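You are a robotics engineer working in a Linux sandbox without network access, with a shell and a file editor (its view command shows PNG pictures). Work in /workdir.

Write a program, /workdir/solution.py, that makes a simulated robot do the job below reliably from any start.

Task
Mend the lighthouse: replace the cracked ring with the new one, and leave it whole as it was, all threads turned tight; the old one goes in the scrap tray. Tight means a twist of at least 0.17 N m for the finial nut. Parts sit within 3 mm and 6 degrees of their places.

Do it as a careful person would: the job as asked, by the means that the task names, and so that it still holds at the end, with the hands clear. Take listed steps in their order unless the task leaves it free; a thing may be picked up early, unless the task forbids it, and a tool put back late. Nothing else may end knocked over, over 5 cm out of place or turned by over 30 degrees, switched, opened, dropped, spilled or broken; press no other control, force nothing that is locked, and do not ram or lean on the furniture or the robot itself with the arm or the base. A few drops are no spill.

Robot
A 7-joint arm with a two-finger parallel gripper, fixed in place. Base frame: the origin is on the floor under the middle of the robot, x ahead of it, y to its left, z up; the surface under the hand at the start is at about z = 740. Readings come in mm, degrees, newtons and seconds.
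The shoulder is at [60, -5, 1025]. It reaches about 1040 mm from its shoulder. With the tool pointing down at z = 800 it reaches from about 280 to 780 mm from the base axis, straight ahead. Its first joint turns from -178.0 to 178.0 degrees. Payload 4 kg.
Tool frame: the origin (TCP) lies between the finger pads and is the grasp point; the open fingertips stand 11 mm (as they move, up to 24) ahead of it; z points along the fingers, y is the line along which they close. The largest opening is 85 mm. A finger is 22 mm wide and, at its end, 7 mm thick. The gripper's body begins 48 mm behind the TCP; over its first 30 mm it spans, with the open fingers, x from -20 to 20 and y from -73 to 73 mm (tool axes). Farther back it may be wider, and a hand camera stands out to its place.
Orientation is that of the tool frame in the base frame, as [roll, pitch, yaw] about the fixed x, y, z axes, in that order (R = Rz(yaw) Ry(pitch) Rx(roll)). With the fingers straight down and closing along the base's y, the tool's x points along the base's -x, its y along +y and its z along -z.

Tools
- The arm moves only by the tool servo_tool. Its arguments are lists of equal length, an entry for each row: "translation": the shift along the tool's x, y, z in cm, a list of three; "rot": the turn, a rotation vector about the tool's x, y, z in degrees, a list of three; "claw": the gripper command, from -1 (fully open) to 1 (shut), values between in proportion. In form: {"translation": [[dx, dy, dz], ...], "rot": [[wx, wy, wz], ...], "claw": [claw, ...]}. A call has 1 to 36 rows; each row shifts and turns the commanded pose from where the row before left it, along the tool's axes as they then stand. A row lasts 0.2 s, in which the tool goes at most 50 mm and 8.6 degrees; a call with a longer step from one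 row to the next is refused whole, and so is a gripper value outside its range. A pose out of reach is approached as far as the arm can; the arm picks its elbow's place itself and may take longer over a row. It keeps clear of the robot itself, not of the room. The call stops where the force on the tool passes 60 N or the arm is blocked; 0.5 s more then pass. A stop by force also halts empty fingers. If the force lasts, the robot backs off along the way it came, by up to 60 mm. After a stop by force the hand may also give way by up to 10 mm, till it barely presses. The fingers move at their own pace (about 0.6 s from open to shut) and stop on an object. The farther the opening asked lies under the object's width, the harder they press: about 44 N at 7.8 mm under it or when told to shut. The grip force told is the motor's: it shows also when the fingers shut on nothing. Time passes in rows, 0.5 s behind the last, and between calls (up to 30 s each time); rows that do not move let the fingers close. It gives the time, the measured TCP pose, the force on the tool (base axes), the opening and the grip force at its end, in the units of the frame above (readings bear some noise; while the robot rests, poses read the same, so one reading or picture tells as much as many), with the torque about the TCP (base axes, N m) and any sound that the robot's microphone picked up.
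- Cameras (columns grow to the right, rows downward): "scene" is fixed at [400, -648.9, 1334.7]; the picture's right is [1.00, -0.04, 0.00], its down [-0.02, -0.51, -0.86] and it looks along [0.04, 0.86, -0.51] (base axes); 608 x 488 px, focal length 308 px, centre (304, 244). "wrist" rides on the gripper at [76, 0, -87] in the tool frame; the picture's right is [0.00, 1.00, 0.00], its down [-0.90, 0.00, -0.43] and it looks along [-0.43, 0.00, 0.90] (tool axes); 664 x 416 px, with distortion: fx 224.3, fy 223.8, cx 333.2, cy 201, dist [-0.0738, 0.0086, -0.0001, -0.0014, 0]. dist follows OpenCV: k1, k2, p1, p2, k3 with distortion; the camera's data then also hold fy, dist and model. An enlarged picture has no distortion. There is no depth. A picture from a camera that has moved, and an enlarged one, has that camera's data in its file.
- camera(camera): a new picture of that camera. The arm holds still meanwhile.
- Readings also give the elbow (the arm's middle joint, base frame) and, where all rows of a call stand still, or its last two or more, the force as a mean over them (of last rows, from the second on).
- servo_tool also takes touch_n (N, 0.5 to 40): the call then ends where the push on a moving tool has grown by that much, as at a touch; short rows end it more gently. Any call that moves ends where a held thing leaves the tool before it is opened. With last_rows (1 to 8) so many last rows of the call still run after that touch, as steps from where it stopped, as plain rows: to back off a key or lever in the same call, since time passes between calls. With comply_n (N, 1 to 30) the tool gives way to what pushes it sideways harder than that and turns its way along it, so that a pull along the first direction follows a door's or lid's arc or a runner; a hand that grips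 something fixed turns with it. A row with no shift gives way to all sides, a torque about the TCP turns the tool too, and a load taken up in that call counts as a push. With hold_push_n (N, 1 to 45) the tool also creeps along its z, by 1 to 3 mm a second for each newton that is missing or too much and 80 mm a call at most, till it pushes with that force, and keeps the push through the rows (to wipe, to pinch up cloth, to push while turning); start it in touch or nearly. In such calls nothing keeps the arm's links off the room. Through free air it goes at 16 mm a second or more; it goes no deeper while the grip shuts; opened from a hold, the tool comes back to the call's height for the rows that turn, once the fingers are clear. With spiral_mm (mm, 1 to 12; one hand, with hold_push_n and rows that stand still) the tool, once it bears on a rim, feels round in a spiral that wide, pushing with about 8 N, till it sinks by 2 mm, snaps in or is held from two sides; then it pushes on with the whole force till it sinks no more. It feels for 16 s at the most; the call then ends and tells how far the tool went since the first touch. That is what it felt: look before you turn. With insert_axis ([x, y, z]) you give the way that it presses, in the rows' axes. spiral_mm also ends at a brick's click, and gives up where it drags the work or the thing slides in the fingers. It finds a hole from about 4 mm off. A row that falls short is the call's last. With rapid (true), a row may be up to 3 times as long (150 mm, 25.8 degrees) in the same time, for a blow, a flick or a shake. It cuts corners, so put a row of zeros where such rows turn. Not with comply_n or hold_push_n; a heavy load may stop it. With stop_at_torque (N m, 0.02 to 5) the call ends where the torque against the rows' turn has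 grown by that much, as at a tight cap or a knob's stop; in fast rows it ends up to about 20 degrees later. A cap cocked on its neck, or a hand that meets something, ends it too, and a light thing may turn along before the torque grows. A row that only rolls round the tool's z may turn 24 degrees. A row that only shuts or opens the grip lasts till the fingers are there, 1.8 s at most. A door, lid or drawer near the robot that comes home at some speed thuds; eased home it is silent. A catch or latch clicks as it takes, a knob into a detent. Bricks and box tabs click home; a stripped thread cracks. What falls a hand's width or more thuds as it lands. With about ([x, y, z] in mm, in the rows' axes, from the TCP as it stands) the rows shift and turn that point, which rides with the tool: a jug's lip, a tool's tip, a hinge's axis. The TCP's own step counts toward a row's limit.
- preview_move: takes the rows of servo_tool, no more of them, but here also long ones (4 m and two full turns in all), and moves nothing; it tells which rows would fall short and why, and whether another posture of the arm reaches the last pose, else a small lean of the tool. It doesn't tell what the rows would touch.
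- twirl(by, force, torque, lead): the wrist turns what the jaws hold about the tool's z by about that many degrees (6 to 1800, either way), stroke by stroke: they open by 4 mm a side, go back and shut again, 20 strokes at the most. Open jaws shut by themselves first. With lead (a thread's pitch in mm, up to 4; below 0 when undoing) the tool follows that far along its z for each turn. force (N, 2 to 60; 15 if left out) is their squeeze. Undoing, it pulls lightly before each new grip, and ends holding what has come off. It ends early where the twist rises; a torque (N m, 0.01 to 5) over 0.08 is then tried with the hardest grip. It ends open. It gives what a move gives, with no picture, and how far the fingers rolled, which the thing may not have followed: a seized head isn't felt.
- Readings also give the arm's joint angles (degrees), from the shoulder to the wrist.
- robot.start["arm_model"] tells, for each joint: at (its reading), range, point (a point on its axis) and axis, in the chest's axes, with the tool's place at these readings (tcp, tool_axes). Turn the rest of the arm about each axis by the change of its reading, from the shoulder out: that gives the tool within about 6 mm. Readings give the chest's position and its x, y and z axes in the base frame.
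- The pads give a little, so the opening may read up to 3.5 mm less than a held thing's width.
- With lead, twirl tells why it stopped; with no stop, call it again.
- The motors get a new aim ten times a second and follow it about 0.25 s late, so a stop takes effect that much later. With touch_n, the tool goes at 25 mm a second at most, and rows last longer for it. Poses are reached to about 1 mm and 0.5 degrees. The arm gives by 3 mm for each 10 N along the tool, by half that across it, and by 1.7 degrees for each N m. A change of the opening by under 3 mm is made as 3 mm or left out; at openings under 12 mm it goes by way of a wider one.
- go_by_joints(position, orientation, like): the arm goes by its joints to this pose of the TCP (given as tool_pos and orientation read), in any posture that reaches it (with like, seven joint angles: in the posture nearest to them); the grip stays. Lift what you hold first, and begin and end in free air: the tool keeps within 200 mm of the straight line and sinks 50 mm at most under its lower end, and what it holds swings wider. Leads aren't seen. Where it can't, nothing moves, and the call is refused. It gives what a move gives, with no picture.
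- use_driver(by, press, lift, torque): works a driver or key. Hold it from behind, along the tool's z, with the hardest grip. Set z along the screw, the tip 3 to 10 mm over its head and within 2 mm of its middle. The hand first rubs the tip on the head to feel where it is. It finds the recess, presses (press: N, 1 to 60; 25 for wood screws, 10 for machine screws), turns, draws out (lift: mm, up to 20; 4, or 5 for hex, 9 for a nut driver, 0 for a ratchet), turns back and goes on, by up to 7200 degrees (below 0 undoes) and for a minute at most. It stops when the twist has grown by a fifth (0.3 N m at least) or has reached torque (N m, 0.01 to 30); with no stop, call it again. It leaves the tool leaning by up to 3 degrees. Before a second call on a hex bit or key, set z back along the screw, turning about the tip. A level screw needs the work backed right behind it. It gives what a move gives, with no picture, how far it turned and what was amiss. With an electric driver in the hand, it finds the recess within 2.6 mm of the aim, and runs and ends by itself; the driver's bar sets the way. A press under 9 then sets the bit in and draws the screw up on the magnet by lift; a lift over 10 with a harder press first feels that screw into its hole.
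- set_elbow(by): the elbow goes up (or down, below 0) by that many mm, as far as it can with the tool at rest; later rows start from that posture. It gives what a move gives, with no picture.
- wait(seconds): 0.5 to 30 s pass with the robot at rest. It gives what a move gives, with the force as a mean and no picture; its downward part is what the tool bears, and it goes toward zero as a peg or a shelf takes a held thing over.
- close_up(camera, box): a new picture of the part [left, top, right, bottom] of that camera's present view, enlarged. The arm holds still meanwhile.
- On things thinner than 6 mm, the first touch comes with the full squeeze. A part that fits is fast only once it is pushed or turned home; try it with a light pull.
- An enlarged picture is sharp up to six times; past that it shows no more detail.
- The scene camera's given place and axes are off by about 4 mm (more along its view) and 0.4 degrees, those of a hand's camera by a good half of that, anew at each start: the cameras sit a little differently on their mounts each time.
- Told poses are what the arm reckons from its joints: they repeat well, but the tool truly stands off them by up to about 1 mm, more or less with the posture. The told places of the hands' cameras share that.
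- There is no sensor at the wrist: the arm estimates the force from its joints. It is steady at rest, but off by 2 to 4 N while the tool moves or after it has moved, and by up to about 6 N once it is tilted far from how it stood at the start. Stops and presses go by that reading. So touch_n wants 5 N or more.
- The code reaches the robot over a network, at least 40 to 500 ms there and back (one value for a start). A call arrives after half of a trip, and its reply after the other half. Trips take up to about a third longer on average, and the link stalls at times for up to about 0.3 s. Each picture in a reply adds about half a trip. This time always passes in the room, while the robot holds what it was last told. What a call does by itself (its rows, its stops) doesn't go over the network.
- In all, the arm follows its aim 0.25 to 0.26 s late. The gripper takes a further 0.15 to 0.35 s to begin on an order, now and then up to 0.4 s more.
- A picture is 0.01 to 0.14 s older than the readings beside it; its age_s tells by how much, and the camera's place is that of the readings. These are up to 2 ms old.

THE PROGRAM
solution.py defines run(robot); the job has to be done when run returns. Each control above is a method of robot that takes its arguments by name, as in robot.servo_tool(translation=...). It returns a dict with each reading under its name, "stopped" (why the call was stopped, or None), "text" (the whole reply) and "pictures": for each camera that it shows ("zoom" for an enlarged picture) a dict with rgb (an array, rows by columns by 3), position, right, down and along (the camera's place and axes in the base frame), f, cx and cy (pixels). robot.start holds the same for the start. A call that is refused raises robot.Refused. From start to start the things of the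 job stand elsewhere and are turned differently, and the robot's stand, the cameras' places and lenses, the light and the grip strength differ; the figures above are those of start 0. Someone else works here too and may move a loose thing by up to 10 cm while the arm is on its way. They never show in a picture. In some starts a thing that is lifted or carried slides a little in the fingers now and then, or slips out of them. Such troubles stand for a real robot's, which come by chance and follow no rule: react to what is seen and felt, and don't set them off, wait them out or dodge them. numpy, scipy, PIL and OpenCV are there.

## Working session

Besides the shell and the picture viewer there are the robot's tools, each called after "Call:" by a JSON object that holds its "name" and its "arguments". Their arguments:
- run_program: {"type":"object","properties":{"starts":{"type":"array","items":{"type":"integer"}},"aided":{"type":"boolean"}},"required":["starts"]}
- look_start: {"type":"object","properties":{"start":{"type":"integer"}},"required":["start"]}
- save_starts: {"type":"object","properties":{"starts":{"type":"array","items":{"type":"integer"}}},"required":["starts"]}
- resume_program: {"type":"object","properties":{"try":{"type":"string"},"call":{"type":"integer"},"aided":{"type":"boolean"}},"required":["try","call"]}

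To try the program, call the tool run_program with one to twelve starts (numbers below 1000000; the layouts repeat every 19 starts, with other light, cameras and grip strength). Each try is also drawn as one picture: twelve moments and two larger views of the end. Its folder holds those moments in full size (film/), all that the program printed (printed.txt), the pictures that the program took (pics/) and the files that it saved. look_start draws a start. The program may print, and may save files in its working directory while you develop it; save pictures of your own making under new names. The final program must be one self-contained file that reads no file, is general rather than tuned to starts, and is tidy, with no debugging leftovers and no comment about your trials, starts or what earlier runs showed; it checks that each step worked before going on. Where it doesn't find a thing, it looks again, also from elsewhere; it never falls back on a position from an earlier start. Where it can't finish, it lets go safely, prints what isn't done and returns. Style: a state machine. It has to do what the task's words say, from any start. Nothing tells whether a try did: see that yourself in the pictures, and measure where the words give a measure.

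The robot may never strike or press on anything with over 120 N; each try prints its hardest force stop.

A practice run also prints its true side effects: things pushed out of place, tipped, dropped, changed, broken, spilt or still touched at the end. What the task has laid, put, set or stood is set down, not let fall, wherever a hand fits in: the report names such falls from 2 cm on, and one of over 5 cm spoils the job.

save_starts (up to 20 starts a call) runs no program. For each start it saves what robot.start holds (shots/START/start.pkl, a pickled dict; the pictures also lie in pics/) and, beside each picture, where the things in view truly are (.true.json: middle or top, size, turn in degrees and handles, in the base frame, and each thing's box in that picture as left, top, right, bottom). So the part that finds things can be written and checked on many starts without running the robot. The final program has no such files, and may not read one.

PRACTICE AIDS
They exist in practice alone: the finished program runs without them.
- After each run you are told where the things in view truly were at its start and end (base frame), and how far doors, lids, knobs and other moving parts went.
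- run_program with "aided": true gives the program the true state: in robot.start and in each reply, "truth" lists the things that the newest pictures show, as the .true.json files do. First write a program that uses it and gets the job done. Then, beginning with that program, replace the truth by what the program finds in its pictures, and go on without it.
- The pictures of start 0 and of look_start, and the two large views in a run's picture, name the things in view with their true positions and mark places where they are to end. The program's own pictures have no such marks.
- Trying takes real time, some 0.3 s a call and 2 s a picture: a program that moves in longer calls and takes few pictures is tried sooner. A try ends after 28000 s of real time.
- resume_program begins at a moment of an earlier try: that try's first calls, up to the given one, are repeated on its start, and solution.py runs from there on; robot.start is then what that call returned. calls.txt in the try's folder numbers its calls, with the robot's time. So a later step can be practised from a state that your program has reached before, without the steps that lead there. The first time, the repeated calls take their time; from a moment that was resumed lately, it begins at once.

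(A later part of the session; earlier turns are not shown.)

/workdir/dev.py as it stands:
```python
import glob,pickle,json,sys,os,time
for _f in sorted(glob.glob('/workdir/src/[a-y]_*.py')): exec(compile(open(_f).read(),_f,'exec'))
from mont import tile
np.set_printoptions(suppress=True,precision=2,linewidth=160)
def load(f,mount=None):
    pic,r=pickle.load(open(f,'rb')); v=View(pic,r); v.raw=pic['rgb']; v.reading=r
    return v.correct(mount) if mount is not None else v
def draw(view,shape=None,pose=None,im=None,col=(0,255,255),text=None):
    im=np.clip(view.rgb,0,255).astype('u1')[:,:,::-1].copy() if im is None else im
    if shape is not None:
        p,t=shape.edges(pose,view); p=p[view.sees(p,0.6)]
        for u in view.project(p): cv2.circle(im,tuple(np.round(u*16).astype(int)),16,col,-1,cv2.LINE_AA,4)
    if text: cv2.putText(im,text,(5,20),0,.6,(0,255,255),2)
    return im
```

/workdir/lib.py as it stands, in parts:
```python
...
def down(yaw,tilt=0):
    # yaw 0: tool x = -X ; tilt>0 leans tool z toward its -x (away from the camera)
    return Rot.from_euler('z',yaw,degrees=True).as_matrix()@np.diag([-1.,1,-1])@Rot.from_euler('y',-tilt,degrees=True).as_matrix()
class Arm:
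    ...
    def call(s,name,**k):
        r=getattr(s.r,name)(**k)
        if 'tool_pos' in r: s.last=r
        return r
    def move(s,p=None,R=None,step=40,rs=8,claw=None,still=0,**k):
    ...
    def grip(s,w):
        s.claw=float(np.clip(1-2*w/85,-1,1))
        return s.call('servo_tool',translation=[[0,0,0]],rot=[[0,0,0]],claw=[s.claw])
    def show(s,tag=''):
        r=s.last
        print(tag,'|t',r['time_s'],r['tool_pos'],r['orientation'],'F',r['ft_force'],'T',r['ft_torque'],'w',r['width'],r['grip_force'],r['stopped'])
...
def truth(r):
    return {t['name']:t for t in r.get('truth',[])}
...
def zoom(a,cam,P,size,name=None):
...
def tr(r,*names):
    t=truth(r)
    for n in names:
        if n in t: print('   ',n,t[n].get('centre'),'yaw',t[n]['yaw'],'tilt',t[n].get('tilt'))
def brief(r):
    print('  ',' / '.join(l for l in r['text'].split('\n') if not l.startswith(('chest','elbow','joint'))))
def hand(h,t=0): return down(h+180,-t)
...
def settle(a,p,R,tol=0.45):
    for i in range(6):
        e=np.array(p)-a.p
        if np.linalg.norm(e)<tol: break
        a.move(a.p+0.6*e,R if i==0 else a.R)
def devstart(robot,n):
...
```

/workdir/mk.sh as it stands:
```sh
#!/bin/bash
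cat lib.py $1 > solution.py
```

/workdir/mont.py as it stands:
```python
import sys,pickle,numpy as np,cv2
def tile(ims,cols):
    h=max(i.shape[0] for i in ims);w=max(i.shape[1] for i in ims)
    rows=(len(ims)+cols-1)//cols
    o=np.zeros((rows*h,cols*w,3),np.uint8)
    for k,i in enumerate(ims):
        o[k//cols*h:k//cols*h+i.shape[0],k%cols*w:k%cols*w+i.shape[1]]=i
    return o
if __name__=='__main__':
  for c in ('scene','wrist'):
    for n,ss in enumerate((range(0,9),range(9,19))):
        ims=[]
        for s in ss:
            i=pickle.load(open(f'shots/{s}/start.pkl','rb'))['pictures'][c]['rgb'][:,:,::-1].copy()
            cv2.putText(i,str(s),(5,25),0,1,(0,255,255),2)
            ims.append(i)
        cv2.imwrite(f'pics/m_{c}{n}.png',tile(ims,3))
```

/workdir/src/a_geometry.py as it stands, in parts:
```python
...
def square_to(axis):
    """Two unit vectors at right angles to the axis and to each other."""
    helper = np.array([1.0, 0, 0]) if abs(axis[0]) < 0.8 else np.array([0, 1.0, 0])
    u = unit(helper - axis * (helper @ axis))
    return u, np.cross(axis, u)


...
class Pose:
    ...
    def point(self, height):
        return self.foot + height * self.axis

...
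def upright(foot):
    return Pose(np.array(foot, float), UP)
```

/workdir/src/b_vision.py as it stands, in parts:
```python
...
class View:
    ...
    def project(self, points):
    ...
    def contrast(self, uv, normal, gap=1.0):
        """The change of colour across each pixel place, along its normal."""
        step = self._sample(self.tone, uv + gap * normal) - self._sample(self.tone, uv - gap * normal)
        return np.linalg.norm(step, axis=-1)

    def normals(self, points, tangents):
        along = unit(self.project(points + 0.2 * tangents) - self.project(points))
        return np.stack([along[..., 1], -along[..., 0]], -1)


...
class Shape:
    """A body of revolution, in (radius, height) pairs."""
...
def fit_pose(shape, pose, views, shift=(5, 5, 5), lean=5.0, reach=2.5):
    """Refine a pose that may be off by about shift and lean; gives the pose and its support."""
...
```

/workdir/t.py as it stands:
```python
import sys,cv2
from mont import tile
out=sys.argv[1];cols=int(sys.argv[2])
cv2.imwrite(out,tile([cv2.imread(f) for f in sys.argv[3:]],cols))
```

View /workdir/pics/a.png

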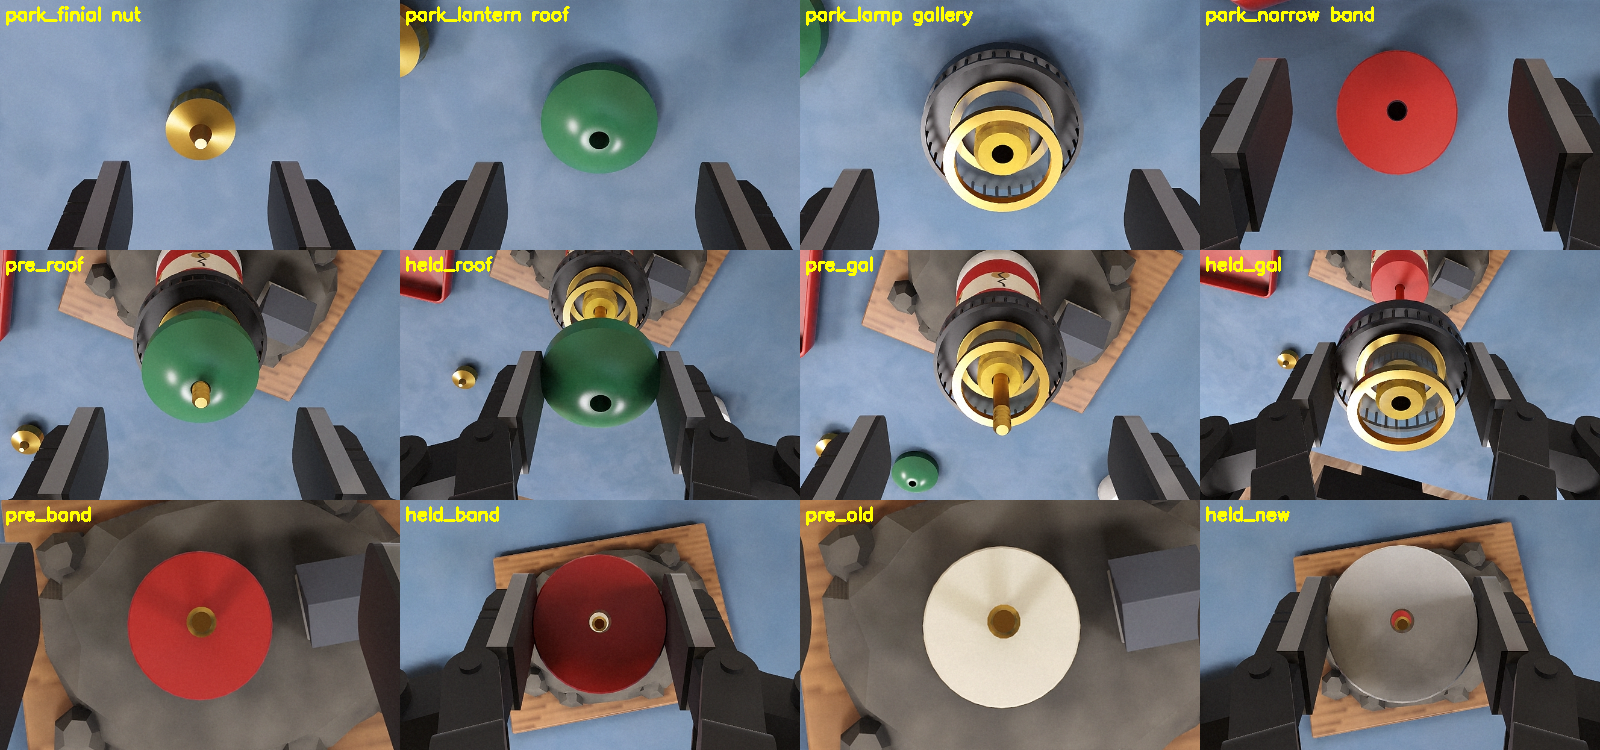

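```bash
cd /workdir && cat runs/006_start0/calls.txt | cut -c1-260; cat runs/006_start0/printed.txt | cut -c1-400; cat e4.py
```

```text
1 1.4 s servo_tool
2 12.3 s go_by_joints
3 13.8 s servo_tool
4 83.4 s twirl
5 83.4 s close_up
6 153.8 s twirl
7 153.8 s close_up
8 221.8 s twirl
9 221.9 s close_up
10 223.1 s servo_tool
11 223.1 s close_up
12 223.2 s close_up
   time_s: 12.3 / tool_pos: [650.4, 265.9, 1000.2] / orientation: [-179.9, 0.0, -29.8] / ft_force: [-1.0, 0.8, -0.3] / ft_torque: [-0.12, -0.16, 0.02] / width: 39.6 / grip_force: 0.1
down |t 13.8 [649.4, 265.7, 955.0] [-179.9, 0.0, -30.3] F [0.3, 0.9, -0.1] T [-0.2, 0.13, 0.11] w 39.6 0.1 None
   time_s: 83.4 / tool_pos: [650.0, 265.9, 958.2] / orientation: [-179.7, 0.3, -169.8] / ft_force: [-1.1, 0.7, -0.7] / mean force: [-1.09, 0.71, -0.9] / ft_torque: [-0.07, -0.18, 0.08] / width: 36.3 / grip_force: 0.1 / fingers rolled: -761.0 / strokes: 6
    finial nut [650.0, 266.0, 945.0] yaw -48.0 tilt 0
   time_s: 153.8 / tool_pos: [650.3, 265.5, 960.5] / orientation: [179.6, 0.2, -169.7] / ft_force: [0.1, 0.1, -0.6] / mean force: [-0.02, 0.18, -0.54] / ft_torque: [-0.06, -0.07, 0.01] / width: 37.7 / grip_force: 0.0 / fingers rolled: -720.0 / strokes: 5
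    finial nut [650.0, 266.0, 947.0] yaw -48.0 tilt 0
   time_s: 221.8 / tool_pos: [650.0, 265.3, 967.8] / orientation: [180.0, -0.4, -170.1] / ft_force: [0.4, -0.9, -0.7] / ft_torque: [-0.03, 0.16, 0.03] / width: 24.8 / grip_force: 43.6 / fingers rolled: -720.0 / strokes: 5 / stopped: it has come off its thread and is still held
    finial nut [650.0, 265.0, 954.0] yaw -49.0 tilt 1
up |t 223.1 [650.2, 265.3, 998.7] [-180.0, -0.3, -170.1] F [1.4, -0.6, -0.6] T [-0.01, 0.32, -0.03] w 24.8 22.8 None
def run(robot):
    a=Arm(robot); k=Kin(robot.start) if 'arm_model' in robot.start else None
    c=np.array([650,266,0.])
    Z=lambda z:c+[0,0,z]
    R=down(150)
    a.grip(40)
    brief(goto(a,k,Z(1000),R))
    a.move(Z(955),R,step=10); a.show('down')
    for i in range(8):
        r=a.call('twirl',by=-1800,force=30,lead=-1.0); brief(r)
        rr=zoom(a,'scene',Z(940),100,'s%d'%i); tr(rr,'finial nut')
        if r['width']<30: break
    a.claw=1-2*20/85
    a.move(a.p+[0,0,30],step=10); a.show('up')
    zoom(a,'scene',Z(950),100,'up')
    zoom(a,'wrist',Z(950),100,'upw')
```

```bash
cd /workdir && cat > e8.py <<'E'
import sys
def run(robot):
    sys.stdout=open('log.txt','w',buffering=1)
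    a,k=devstart(robot,0)
    a.claw=1-2*20/85
    c=np.array([650,266,0.]); Z=lambda z:c+[0,0,z]
    R=hand(24-60)
    a.show('start'); print(a.last['joint angles'])
    R=down(-170+180)
    tr(zoom(a,'wrist',Z(985),70,'held_nut'),'finial nut')
    a.move(Z(975),R); settle(a,Z(975),R); tr(zoom(a,'wrist',Z(955),70,'over'),'finial nut')
    a.move(Z(955),R,step=2,touch_n=5); a.show('touch'); tr(zoom(a,'wrist',Z(955),70,'seated'),'finial nut')
    for i in range(6):
        r=a.call('twirl',by=1800,force=30,lead=1.25,torque=0.3); brief(r); print(r['joint angles'])
        tr(zoom(a,'wrist',Z(945),70,'tw%d'%i),'finial nut')
        if r['stopped']: break
    r=a.call('twirl',by=90,force=30,lead=1.25,torque=0.3); brief(r)
    tr(zoom(a,'wrist',Z(945),70,'end'),'finial nut')
    a.claw=0
    a.move(a.p+[0,0,60])
E
./mk.sh e8.py
```

```text
(no output)
```

Call:
{"name": "resume_program", "arguments": {"try": "006_start0", "call": 10, "aided": true}}

```text
start 0: the program ran to its end; ended at 422 s after 17 calls; force stops 0; side effects: none; picture: runs/011_start0/film.png
truly, at the start (base frame, mm): tower foot middle [650.0, 266.0, 783.0], turned -90.0 degrees; wide band middle [650.0, 266.0, 809.0], turned -90.0 degrees; ring middle [510.0, 65.0, 753.0], turned -142.0 degrees; narrow band middle [650.0, 266.0, 861.0], turned -90.0 degrees; lamp gallery middle [650.0, 266.0, 889.0], turned -90.0 degrees; lantern glass middle [650.0, 266.0, 897.0], turned -90.0 degrees; lantern roof middle [650.0, 266.0, 920.0], turned -90.0 degrees; finial nut middle [650.0, 266.0, 942.0], turned -90.0 degrees; cracked ring middle [650.0, 266.0, 835.0], turned -90.0 degrees; scrap tray top [576.0, 441.0, 744.0], turned -81.0 degrees
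truly, at the end (base frame, mm): tower foot middle [650.0, 266.0, 783.0], turned -90.0 degrees; wide band middle [650.0, 266.0, 809.0], turned -90.0 degrees; ring middle [510.0, 65.0, 753.0], turned -142.0 degrees; narrow band middle [650.0, 266.0, 861.0], turned -90.0 degrees; lamp gallery middle [650.0, 266.0, 889.0], turned -90.0 degrees; lantern glass middle [650.0, 266.0, 897.0], turned -90.0 degrees; lantern roof middle [650.0, 266.0, 920.0], turned -90.0 degrees; finial nut middle [650.0, 266.0, 942.0], turned -49.0 degrees; cracked ring middle [650.0, 266.0, 835.0], turned -90.0 degrees; scrap tray top [576.0, 441.0, 744.0], turned -81.0 degrees; rock base middle [650.0, 250.0, 839.0], turned -90.0 degrees; scrap tray middle [576.0, 441.0, 751.0], turned -81.0 degrees; leaflet middle [967.0, 86.0, 873.0], turned -109.0 degrees
```

```bash
cd /workdir; cat runs/011_start0/log.txt | cut -c1-500; cat runs/011_start0/calls.txt; D=runs/011_start0; python t.py pics/a.png 3 $D/held_nut.png $D/over.png $D/seated.png $D/tw0.png $D/tw2.png $D/end.png
```

```text
start |t 223.1 [650.0, 265.2, 998.9] [180.0, -0.3, -170.1] F [1.4, -0.6, -0.6] T [-0.01, 0.32, -0.03] w 24.8 23.1 None
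[17.2, 55.2, -29.2, 30.9, 23.7, 97.3, 158.1]
    finial nut [650.0, 265.0, 985.0] yaw -49.0 tilt 1
    finial nut [650.0, 267.0, 961.0] yaw -49.0 tilt 1
touch |t 228.7 [650.0, 265.9, 963.0] [-179.8, -0.2, -170.0] F [-0.3, -0.2, -0.1] T [0.09, 0.13, 0.11] w 24.8 22.8 stopped in row 8: the force on the tool changed by as much as was asked; the commanded pose now lies on the row's line, as far along as the tool got
    finial nut [650.0, 266.0, 948.0] yaw -49.0 tilt 0
   time_s: 295.8 / tool_pos: [650.5, 266.4, 959.5] / orientation: [179.7, 0.2, -120.6] / ft_force: [0.0, -0.9, -0.8] / mean force: [0.1, -0.99, -0.85] / ft_torque: [0.19, -0.11, 0.22] / width: 37.7 / grip_force: 0.0 / fingers rolled: 1030.0 / strokes: 6
[31.0, 52.9, 22.4, 40.4, -18.1, 89.1, -137.2]
    finial nut [650.0, 266.0, 946.0] yaw 2.0 tilt 0
   time_s: 357.0 / tool_pos: [649.8, 265.7, 957.5] / orientation: [-179.9, 0.4, -140.3] / ft_force: [0.2, -0.9, -1.0] / mean force: [0.12, -0.85, -0.98] / ft_torque: [0.08, 0.11, 0.16] / width: 37.7 / grip_force: 0.1 / fingers rolled: 740.0 / strokes: 5
[32.4, 52.6, 25.7, 42.1, -20.2, 88.0, -155.8]
    finial nut [650.0, 266.0, 944.0] yaw -18.0 tilt 0
   time_s: 408.2 / tool_pos: [649.7, 265.7, 956.6] / orientation: [-179.3, 0.0, -1.7] / ft_force: [-0.7, 0.0, -1.3] / mean force: [-0.84, -0.01, -1.22] / ft_torque: [-0.07, 0.11, 0.15] / width: 36.6 / grip_force: 0.2 / fingers rolled: 373.0 / strokes: 5 / stopped: the twist at the wrist rose to the torque asked for
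[23.8, 51.9, -0.1, 41.4, -0.6, 86.3, -25.5]
    finial nut [650.0, 266.0, 942.0] yaw -48.0 tilt 0
   time_s: 421.3 / tool_pos: [649.9, 265.9, 956.6] / orientation: [-179.5, -0.1, -16.4] / ft_force: [1.1, 1.2, -1.1] / mean force: [1.21, 1.24, -1.15] / ft_torque: [-0.15, 0.24, 0.17] / width: 37.7 / grip_force: 0.2 / fingers rolled: 13.0 / strokes: 2 / stopped: the twist at the wrist rose to the torque asked for
    finial nut [650.0, 266.0, 942.0] yaw -49.0 tilt 0
1 1.4 s servo_tool
2 12.3 s go_by_joints
3 13.8 s servo_tool
4 83.4 s twirl
5 83.4 s close_up
6 153.8 s twirl
7 153.8 s close_up
8 221.8 s twirl
9 221.9 s close_up
10 223.1 s servo_tool
11 223.1 s close_up
12 223.9 s servo_tool
13 224.7 s servo_tool
14 225.5 s servo_tool
15 226.3 s servo_tool
16 226.4 s close_up
17 228.7 s servo_tool
18 228.7 s close_up
19 295.8 s twirl
20 295.8 s close_up
21 357.0 s twirl
22 357.0 s close_up
23 408.2 s twirl
24 408.3 s close_up
25 421.3 s twirl
26 421.4 s close_up
27 422.4 s servo_tool
```

```bash
cd /workdir && cat > e9.py <<'E'
import sys
def run(robot):
    sys.stdout=open('log.txt','w',buffering=1)
    a,k=devstart(robot,0)
    c=np.array([650,266,0.]); Z=lambda z:c+[0,0,z]
    def yaw(): return truth(zoom(a,'wrist',Z(945),70))['finial nut']['yaw']
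    def roll(d,n=1):
        r=a.call('servo_tool',translation=[[0,0,0]]*(n+2),rot=[[0,0,d/n]]*n+[[0,0,0]]*2,claw=[a.claw]*(n+2))
        print('roll',d,'hand',r['orientation'][2],'Tz',r['ft_torque'][2],'w',r['width'],r['grip_force'],'nut',yaw(),[l for l in r['text'].split('\n') if 'heard' in l or 'stopped' in l]); return r
    a.grip(38)
    print('free'); 
    for d in (2,2,2,-2,-2,-2,2,2): roll(d)
    a.grip(0); a.show('shut')
    for i in range(14): roll(1)
    print('back')
    for i in range(30): roll(-1)
    print('again')
    for i in range(40):
        r=roll(2)
        if 'heard' in r['text']: break
    a.grip(38); a.move(a.p+[0,0,60])
E
./mk.sh e9.py
```

```text
(no output)
```

Call:
{"name": "resume_program", "arguments": {"try": "011_start0", "call": 24, "aided": true}}

```text
start 0: the program ran to its end; ended at 527 s after 188 calls; force stops 0; side effects: none; picture: runs/012_start0/film.png
truly, at the start (base frame, mm): tower foot middle [650.0, 266.0, 783.0], turned -90.0 degrees; wide band middle [650.0, 266.0, 809.0], turned -90.0 degrees; ring middle [510.0, 65.0, 753.0], turned -142.0 degrees; narrow band middle [650.0, 266.0, 861.0], turned -90.0 degrees; lamp gallery middle [650.0, 266.0, 889.0], turned -90.0 degrees; lantern glass middle [650.0, 266.0, 897.0], turned -90.0 degrees; lantern roof middle [650.0, 266.0, 920.0], turned -90.0 degrees; finial nut middle [650.0, 266.0, 942.0], turned -90.0 degrees; cracked ring middle [650.0, 266.0, 835.0], turned -90.0 degrees; scrap tray top [576.0, 441.0, 744.0], turned -81.0 degrees
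truly, at the end (base frame, mm): tower foot middle [650.0, 266.0, 783.0], turned -90.0 degrees; wide band middle [650.0, 266.0, 809.0], turned -90.0 degrees; ring middle [510.0, 65.0, 753.0], turned -142.0 degrees; narrow band middle [650.0, 266.0, 861.0], turned -90.0 degrees; lamp gallery middle [650.0, 266.0, 889.0], turned -90.0 degrees; lantern glass middle [650.0, 266.0, 897.0], turned -90.0 degrees; lantern roof middle [650.0, 266.0, 920.0], turned -90.0 degrees; finial nut middle [650.0, 266.0, 942.0], turned -49.0 degrees; cracked ring middle [650.0, 266.0, 835.0], turned -90.0 degrees; scrap tray top [576.0, 441.0, 744.0], turned -81.0 degrees; rock base middle [650.0, 250.0, 839.0], turned -90.0 degrees; scrap tray middle [576.0, 441.0, 751.0], turned -81.0 degrees; leaflet middle [967.0, 86.0, 873.0], turned -109.0 degrees
```

```bash
cd /workdir; cat runs/012_start0/log.txt | cut -c1-200
```

```text
free
roll 2 hand -3.7 Tz 0.14 w 36.6 0.1 nut -48.0 []
roll 2 hand -5.5 Tz 0.17 w 36.6 0.1 nut -48.0 []
roll 2 hand -7.4 Tz 0.19 w 36.6 0.0 nut -48.0 []
roll -2 hand -5.6 Tz 0.19 w 36.6 0.1 nut -48.0 []
roll -2 hand -3.8 Tz 0.02 w 36.6 0.0 nut -48.0 []
roll -2 hand -1.5 Tz 0.13 w 36.6 0.1 nut -48.0 []
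roll 2 hand -3.5 Tz 0.26 w 36.6 0.1 nut -48.0 []
roll 2 hand -5.8 Tz 0.18 w 36.6 0.1 nut -48.0 []
shut |t 420.4 [649.6, 265.9, 957.2] [-179.3, -0.1, -5.8] F [1.3, -0.3, -1.1] T [-0.07, 0.3, 0.14] w 24.8 44.1 None
roll 1 hand -6.0 Tz 0.4 w 24.8 43.6 nut -49.0 []
roll 1 hand -7.1 Tz 0.4 w 24.8 44.0 nut -49.0 []
roll 1 hand -8.1 Tz 0.33 w 24.8 43.9 nut -49.0 []
roll 1 hand -9.2 Tz 0.31 w 24.8 43.7 nut -49.0 []
roll 1 hand -10.4 Tz 0.23 w 24.8 43.7 nut -49.0 []
roll 1 hand -11.2 Tz 0.25 w 24.8 43.7 nut -49.0 []
roll 1 hand -12.4 Tz 0.31 w 24.8 43.8 nut -49.0 []
roll 1 hand -13.1 Tz 0.41 w 24.8 44.0 nut -49.0 []
roll 1 hand -14.3 Tz 0.56 w 24.4 43.5 nut -49.0 []
roll 1 hand -14.9 Tz 0.56 w 24.4 43.7 nut -49.0 []
roll 1 hand -16.0 Tz 0.51 w 24.4 44.1 nut -49.0 []
roll 1 hand -17.1 Tz 0.47 w 24.4 43.7 nut -49.0 []
roll 1 hand -18.0 Tz 0.48 w 24.8 43.2 nut -49.0 []
roll 1 hand -18.9 Tz 0.56 w 24.8 43.5 nut -49.0 []
back
roll -1 hand -18.9 Tz 0.27 w 24.8 43.9 nut -49.0 []
roll -1 hand -18.3 Tz 0.02 w 24.8 43.8 nut -49.0 []
roll -1 hand -17.2 Tz -0.07 w 24.8 43.9 nut -48.0 []
roll -1 hand -16.1 Tz -0.03 w 24.8 43.5 nut -47.0 []
roll -1 hand -14.9 Tz -0.09 w 24.8 43.9 nut -46.0 []
roll -1 hand -14.3 Tz -0.04 w 24.8 43.7 nut -45.0 []
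roll -1 hand -13.1 Tz -0.02 w 24.8 43.8 nut -44.0 []
roll -1 hand -12.0 Tz 0.02 w 24.8 44.0 nut -43.0 []
roll -1 hand -10.9 Tz -0.02 w 24.8 44.2 nut -42.0 []
roll -1 hand -10.3 Tz 0.0 w 24.8 43.8 nut -42.0 []
roll -1 hand -9.1 Tz -0.05 w 24.8 43.1 nut -40.0 []
roll -1 hand -7.9 Tz -0.05 w 24.8 43.6 nut -39.0 []
roll -1 hand -7.2 Tz 0.01 w 24.8 43.9 nut -39.0 []
roll -1 hand -5.9 Tz 0.01 w 24.8 44.0 nut -38.0 []
roll -1 hand -5.1 Tz -0.01 w 24.8 44.0 nut -37.0 []
roll -1 hand -3.9 Tz -0.12 w 24.8 44.0 nut -36.0 []
roll -1 hand -3.1 Tz -0.1 w 24.8 43.6 nut -35.0 []
roll -1 hand -1.8 Tz -0.2 w 24.8 43.2 nut -34.0 []
roll -1 hand -1.0 Tz -0.17 w 24.8 43.3 nut -33.0 []
roll -1 hand 0.0 Tz -0.15 w 24.8 44.4 nut -32.0 []
roll -1 hand 1.2 Tz -0.04 w 24.8 43.7 nut -31.0 []
roll -1 hand 2.0 Tz -0.04 w 24.4 43.6 nut -30.0 []
roll -1 hand 3.2 Tz 0.0 w 24.4 44.3 nut -29.0 []
roll -1 hand 4.1 Tz 0.07 w 24.4 44.1 nut -28.0 []
roll -1 hand 5.0 Tz 0.11 w 24.4 43.4 nut -28.0 []
roll -1 hand 6.1 Tz 0.13 w 24.4 44.0 nut -26.0 []
roll -1 hand 7.2 Tz 0.24 w 24.4 43.7 nut -25.0 []
roll -1 hand 8.2 Tz 0.2 w 24.4 43.5 nut -24.0 []
roll -1 hand 9.1 Tz 0.1 w 24.4 43.2 nut -24.0 []
roll -1 hand 10.1 Tz 0.07 w 24.4 44.3 nut -23.0 []
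again
roll 2 hand 8.7 Tz 0.08 w 24.4 43.6 nut -24.0 []
roll 2 hand 6.5 Tz 0.14 w 24.4 43.9 nut -26.0 []
roll 2 hand 4.4 Tz 0.25 w 24.4 43.8 nut -28.0 []
roll 2 hand 2.6 Tz 0.28 w 24.4 43.9 nut -30.0 []
roll 2 hand 0.7 Tz 0.21 w 24.4 43.3 nut -32.0 []
roll 2 hand -1.3 Tz 0.19 w 24.4 43.8 nut -34.0 []
roll 2 hand -3.4 Tz 0.23 w 24.4 43.8 nut -36.0 []
roll 2 hand -5.2 Tz 0.26 w 24.8 43.9 nut -37.0 []
roll 2 hand -7.4 Tz 0.36 w 24.8 43.5 nut -40.0 []
roll 2 hand -9.1 Tz 0.37 w 24.8 44.1 nut -41.0 []
roll 2 hand -11.2 Tz 0.38 w 24.8 43.8 nut -43.0 []
roll 2 hand -13.4 Tz 0.33 w 24.8 44.1 nut -45.0 []
roll 2 hand -15.0 Tz 0.3 w 24.8 44.1 nut -47.0 []
roll 2 hand -17.1 Tz 0.31 w 24.8 43.8 nut -49.0 []
roll 2 hand -19.0 Tz 0.46 w 24.8 43.6 nut -49.0 []
roll 2 hand -20.9 Tz 0.55 w 24.8 43.8 nut -49.0 []
roll 2 hand -23.1 Tz 0.62 w 24.8 43.4 nut -49.0 []
roll 2 hand -25.0 Tz 0.55 w 24.8 44.0 nut -49.0 []
roll 2 hand -27.0 Tz 0.45 w 24.8 43.1 nut -49.0 []
roll 2 hand -28.9 Tz 0.39 w 24.8 44.0 nut -49.0 []
roll 2 hand -31.2 Tz 0.37 w 24.8 43.6 nut -49.0 []
roll 2 hand -33.3 Tz 0.25 w 24.8 43.8 nut -49.0 []
roll 2 hand -35.0 Tz 0.21 w 24.8 43.9 nut -49.0 []
roll 2 hand -37.0 Tz 0.37 w 24.4 44.0 nut -49.0 []
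roll 2 hand -38.9 Tz 0.37 w 24.4 44.0 nut -49.0 []
roll 2 hand -40.8 Tz 0.47 w 24.8 44.1 nut -49.0 []
roll 2 hand -42.8 Tz 0.59 w 24.8 43.6 nut -49.0 []
roll 2 hand -44.8 Tz 0.66 w 24.8 43.3 nut -49.0 []
roll 2 hand -47.2 Tz 0.62 w 24.8 43.8 nut -49.0 []
roll 2 hand -49.2 Tz 0.58 w 24.8 44.2 nut -49.0 []
roll 2 hand -51.0 Tz 0.39 w 24.8 43.7 nut -49.0 []
roll 2 hand -52.9 Tz 0.26 w 24.8 43.9 nut -49.0 []
roll 2 hand -55.2 Tz 0.29 w 24.8 43.6 nut -49.0 []
roll 2 hand -57.4 Tz 0.17 w 24.8 43.8 nut -49.0 []
roll 2 hand -59.2 Tz 0.31 w 24.4 44.0 nut -49.0 []
roll 2 hand -61.0 Tz 0.35 w 24.4 43.3 nut -49.0 []
roll 2 hand -63.1 Tz 0.26 w 24.8 43.8 nut -49.0 []
roll 2 hand -64.9 Tz 0.47 w 24.8 43.4 nut -49.0 []
roll 2 hand -66.7 Tz 0.5 w 24.8 43.8 nut -49.0 []
roll 2 hand -69.1 Tz 0.37 w 24.8 43.9 nut -49.0 []
```

```bash
cd /workdir && python t.py pics/a.png 2 "runs/008_start0/park_lamp gallery.png" runs/008_start0/held_gal.png runs/008_start0/sc_gal.png runs/011_start0/over.png runs/008_start0/sc_band.png runs/008_start0/done_new.png; cat runs/008_start0/printed.txt | cut -c1-200 | head -60
```

```text
put finial nut |t 237.3 [450.4, 340.3, 766.6] [-180.0, 0.0, 24.2] F [-0.5, 0.1, -0.2] T [-0.15, 0.0, 0.16] w 24.8 22.9 stopped in row 8: the force on the tool changed by as much as was asked; the comm
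    finial nut [450.0, 340.0, 752.0] yaw 146.0 tilt 0
roof |t 248.0 [650.0, 265.6, 933.2] [-180.0, 0.0, 24.2] F [0.9, 0.2, -0.1] T [-0.14, 0.21, 0.26] w 44.0 16.7 None
lifted |t 249.7 [650.0, 266.2, 980.2] [-180.0, 0.0, 23.7] F [-0.4, -0.8, 0.0] T [0.07, 0.01, 0.03] w 44.0 16.8 None
    lantern roof [650.0, 267.0, 967.0] yaw -91.0 tilt 0
put lantern roof |t 255.4 [449.6, 260.5, 762.9] [179.9, 0.0, 23.7] F [-0.4, 0.3, -1.1] T [-0.06, 0.02, 0.17] w 44.0 16.7 stopped in row 7: the force on the tool changed by as much as was asked; the co
    lantern roof [450.0, 261.0, 750.0] yaw -91.0 tilt 0
gallery |t 267.4 [650.5, 266.0, 897.0] [-179.8, -0.2, 23.9] F [0.2, -0.8, -0.1] T [0.06, 0.12, 0.13] w 58.1 16.5 None
lifted |t 269.9 [650.1, 265.8, 979.6] [180.0, 0.5, 23.9] F [-0.3, -0.6, -1.0] T [0.05, -0.04, 0.11] w 58.1 16.7 None
    lamp gallery [650.0, 266.0, 972.0] yaw -90.0 tilt 1
    lantern glass [650.0, 266.0, 979.0] yaw -90.0 tilt 1
put lamp gallery |t 275.5 [451.1, 169.9, 763.1] [179.8, 0.2, 23.9] F [-0.3, -0.1, 0.6] T [-0.03, 0.06, 0.1] w 58.1 17.2 stopped in row 8: the force on the tool changed by as much as was asked; the com
    lamp gallery [451.0, 170.0, 755.0] yaw -90.0 tilt 0
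band |t 293.2 [644.9, 266.8, 873.6] [179.7, -39.1, -10.2] F [-0.9, -1.0, -1.0] T [0.16, -0.05, 0.13] w 44.4 16.7 None
lifted |t 296.2 [645.6, 266.9, 981.5] [179.7, -39.1, -9.7] F [-2.2, -1.3, -2.2] T [0.26, -0.43, 0.23] w 43.7 19.2 None
    narrow band [651.0, 266.0, 964.0] yaw -89.0 tilt 0
put narrow band |t 301.7 [464.7, 431.6, 770.8] [180.0, -38.9, -10.0] F [-1.4, -1.2, 1.1] T [0.2, -0.04, 0.2] w 43.7 19.4 stopped in row 5: the force on the tool changed by as much as was asked; the co
    narrow band [470.0, 431.0, 753.0] yaw -89.0 tilt 0
down |t 315.3 [645.1, 267.3, 847.3] [179.8, -38.8, -9.5] F [-2.7, -0.2, -0.2] T [0.14, -0.18, 0.22] w 64.8 0.0 None
old |t 316.5 [645.2, 267.2, 847.4] [179.8, -38.8, -9.5] F [-2.7, -0.3, -0.2] T [0.11, -0.2, 0.22] w 48.5 16.7 None
lifted |t 320.1 [645.0, 267.1, 981.2] [180.0, -39.1, -10.2] F [-0.6, -0.9, -0.9] T [0.29, -0.09, 0.02] w 48.5 17.0 None
    cracked ring [650.0, 267.0, 969.0] yaw -90.0 tilt 0
put cracked ring |t 325.6 [571.2, 441.6, 769.3] [-179.9, -38.9, -9.9] F [-2.0, -1.0, -0.6] T [0.05, -0.25, 0.1] w 48.5 16.7 stopped in row 8: the force on the tool changed by as much as was asked; the
    cracked ring [576.0, 441.0, 757.0] yaw -90.0 tilt 0
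new |t 339.8 [503.7, 65.9, 765.9] [-180.0, -39.0, -10.1] F [-0.9, 0.5, -0.2] T [0.03, -0.08, 0.02] w 48.8 21.4 None
    ring [651.0, 266.0, 958.0] yaw -139.0 tilt 1
insert |t 346.9 [645.8, 266.7, 965.2] [-179.8, -39.4, -9.8] F [-2.5, -1.0, 0.2] T [0.22, -0.16, 0.0] w 48.5 19.8 stopped in row 4: the force on the tool changed by as much as was asked; the commanded 
    ring [649.0, 266.0, 835.0] yaw -125.0 tilt 0
```

View /workdir/pics/a.png

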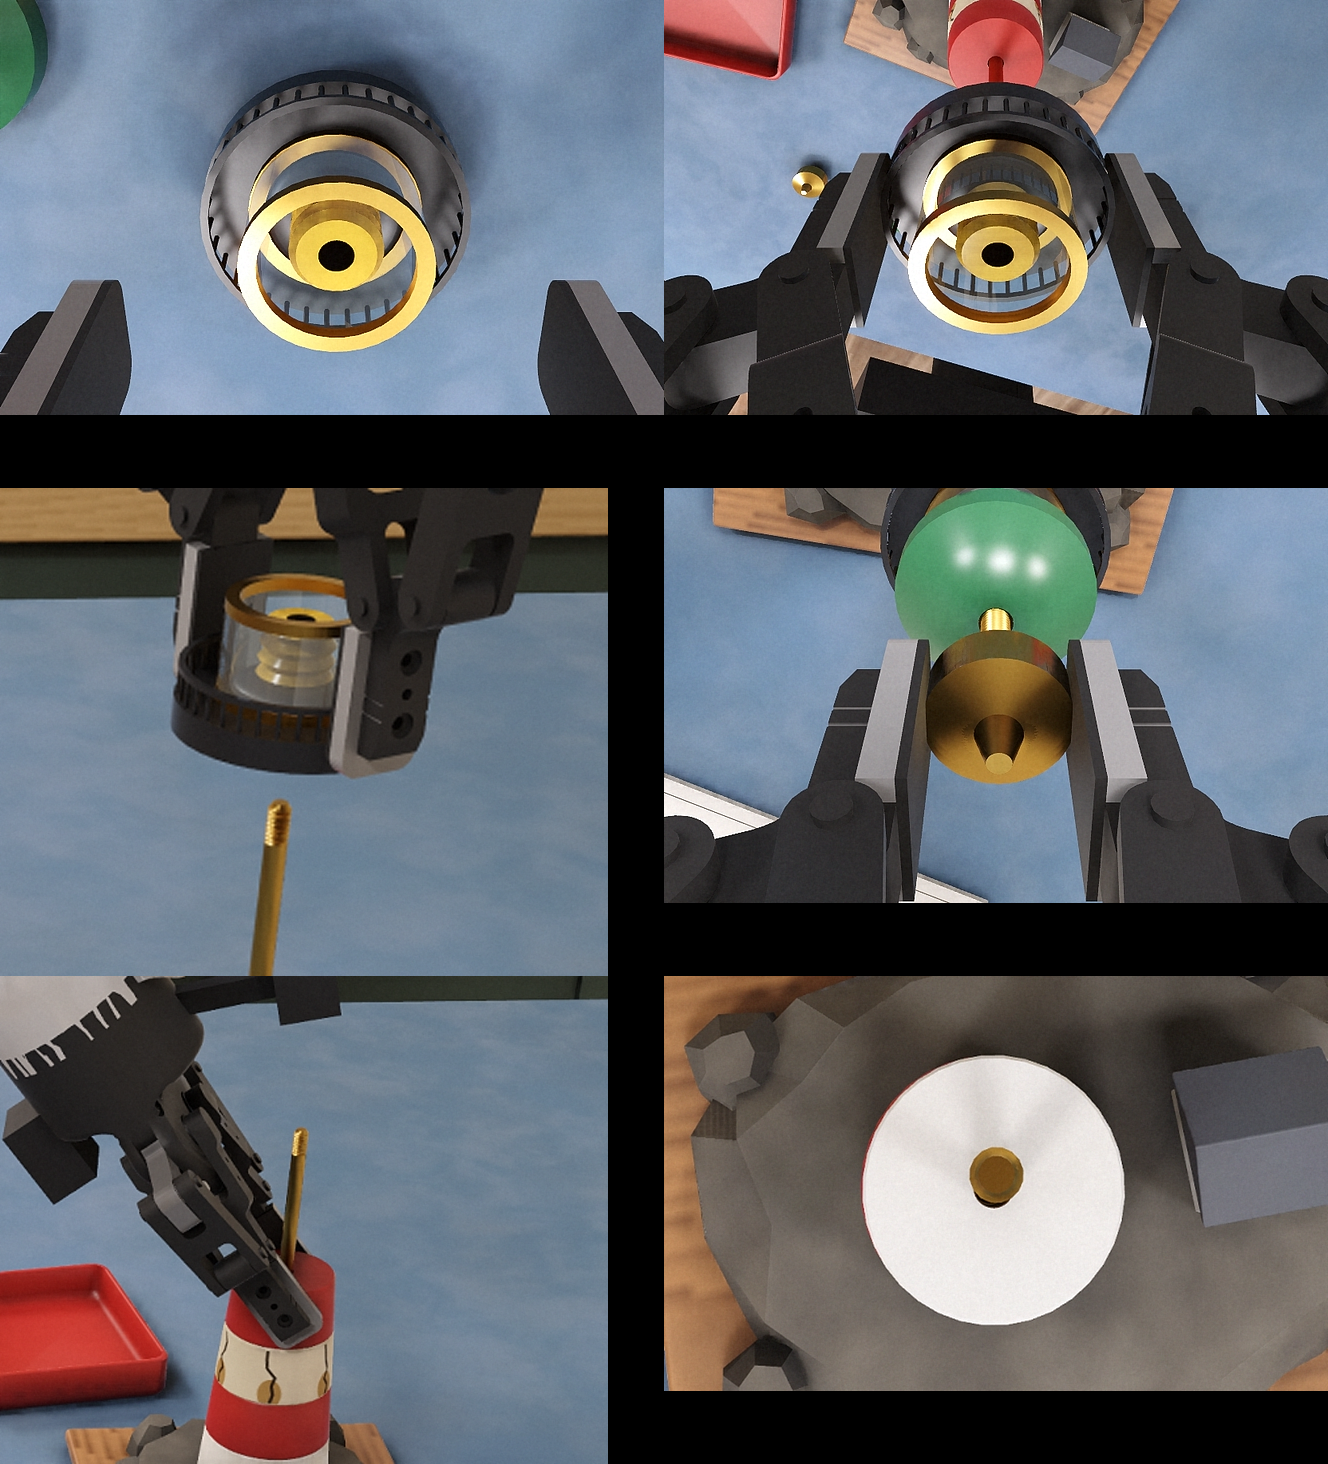

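```bash
cd /workdir && cat > v2.py <<'E'
from dev import *
M=pickle.load(open('mounts.pkl','rb'))[0][3:]
D='runs/008_start0/'
def scan(views,poses,R,H):
    out=np.zeros((len(H),len(R)))
    a=np.linspace(0,2*np.pi,90,endpoint=False)[:,None]
    for v,p in zip(views,poses):
        u,w=square_to(p.axis)
        for i,h in enumerate(H):
            pts=p.point(h)+R[:,None,None]*(np.cos(a)*u+np.sin(a)*w); tan=(np.cos(a)*w-np.sin(a)*u)+0*pts
            n=v.normals(pts,tan); c=v.contrast(v.project(pts),n); c2=v.contrast(v.project(pts),n[...,::-1]*[1,-1]); c=np.maximum(c-c2,0)
            out[i]+=(c/(c+.2)).mean(1)
    return out/len(views)
def peaks(o,R,H,n=14):
    mx=ndimage.maximum_filter(o,7); I=np.argwhere(o==mx); I=sorted(I,key=lambda i:-o[tuple(i)])[:n]
    print([(round(float(R[j]),1),round(float(H[i]),1),round(float(o[i,j]),2)) for i,j in I])
G=Shape([(19,33),(19,36)],[(19,36),(15.5,36)],[],15.5)
views=[load(D+k+'.pkl',M) for k in('park_lamp gallery','pre_gal','on_gal','held_gal')]
poses=[upright([451,170,740]),upright([650,266,874]),upright([650,266,874]),upright([650,266,956.6])]
poses=[fit_pose(G,p,[v],(3,3,.01),.01,2)[0] for p,v in zip(poses,views)]; print([p.foot for p in poses])
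R=np.arange(2,32,.2);H=np.arange(-2,40,.25); peaks(scan(views,poses,R,H),R,H,24)
views=[load(D+k+'.pkl',M) for k in('park_lantern roof','pre_roof','on_roof','held_roof')]
poses=[upright([450,261,740]),upright([650,266,910]),upright([650,266,910]),upright([650,266.6,957])]
poses=[fit_pose(ROOF,p,[v],(3,3,.01),.01,2)[0] for p,v in zip(poses,views)]; print([p.foot for p in poses])
peaks(scan(views,poses,R,H),R,H,8)
MM=pickle.load(open('mounts.pkl','rb')); views=[];poses=[]
for n in (0,3,4,5,7):
    for i in range(6): views.append(load(f'runs/009_start{n}/c{i}.pkl',MM[n][3:])); poses.append(upright(MM[n][:3]))
R=np.arange(1,25,.2);H=np.arange(-2,48,.25); peaks(scan(views,poses,R,H),R,H,14)
E
python v2.py
```

```text
[array([450.01, 169.66, 740.  ]), array([649.55, 265.65, 874.  ]), array([649.89, 265.64, 874.  ]), array([650.43, 266.23, 956.6 ])]
[(15.4, 35.8, 0.76), (19.0, 36.0, 0.71), (3.6, 30.8, 0.67), (19.0, 13.0, 0.6), (8.0, 30.8, 0.55), (14.8, 34.2, 0.54), (27.0, 18.5, 0.47), (15.4, 13.2, 0.47), (17.6, 30.8, 0.47), (9.6, 28.8, 0.46), (16.2, 32.0, 0.42), (28.6, 17.8, 0.41), (28.0, 16.0, 0.38), (23.8, 21.8, 0.37), (17.8, 8.0, 0.37), (16.8, 17.0, 0.36), (17.6, 6.0, 0.36), (23.2, 25.8, 0.35), (24.8, 20.8, 0.34), (23.0, 23.8, 0.34), (24.6, 23.8, 0.33), (29.2, 3.5, 0.33), (29.0, 10.0, 0.33), (21.6, 23.8, 0.32)]
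[array([449.37, 260.68, 740.  ]), array([649.68, 265.9 , 910.  ]), array([650.11, 265.49, 910.  ]), array([650.11, 266.39, 957.  ])]
[(3.4, 19.8, 0.74), (21.8, 8.0, 0.53), (2.0, 28.8, 0.44), (23.6, 5.2, 0.33), (22.0, 0.5, 0.32), (22.6, 2.2, 0.31), (3.0, 27.2, 0.29), (7.2, 21.5, 0.25)]
[(12.6, 34.2, 0.67), (4.0, 37.5, 0.57), (22.0, 8.0, 0.54), (2.0, 44.2, 0.48), (22.4, 3.0, 0.48), (13.0, 27.0, 0.41), (3.8, 47.8, 0.33), (21.2, 16.2, 0.3), (20.8, 20.8, 0.29), (21.0, 18.2, 0.29), (4.2, 27.8, 0.27), (4.4, 16.8, 0.27), (4.2, 22.8, 0.27), (13.4, 21.2, 0.27)]
```

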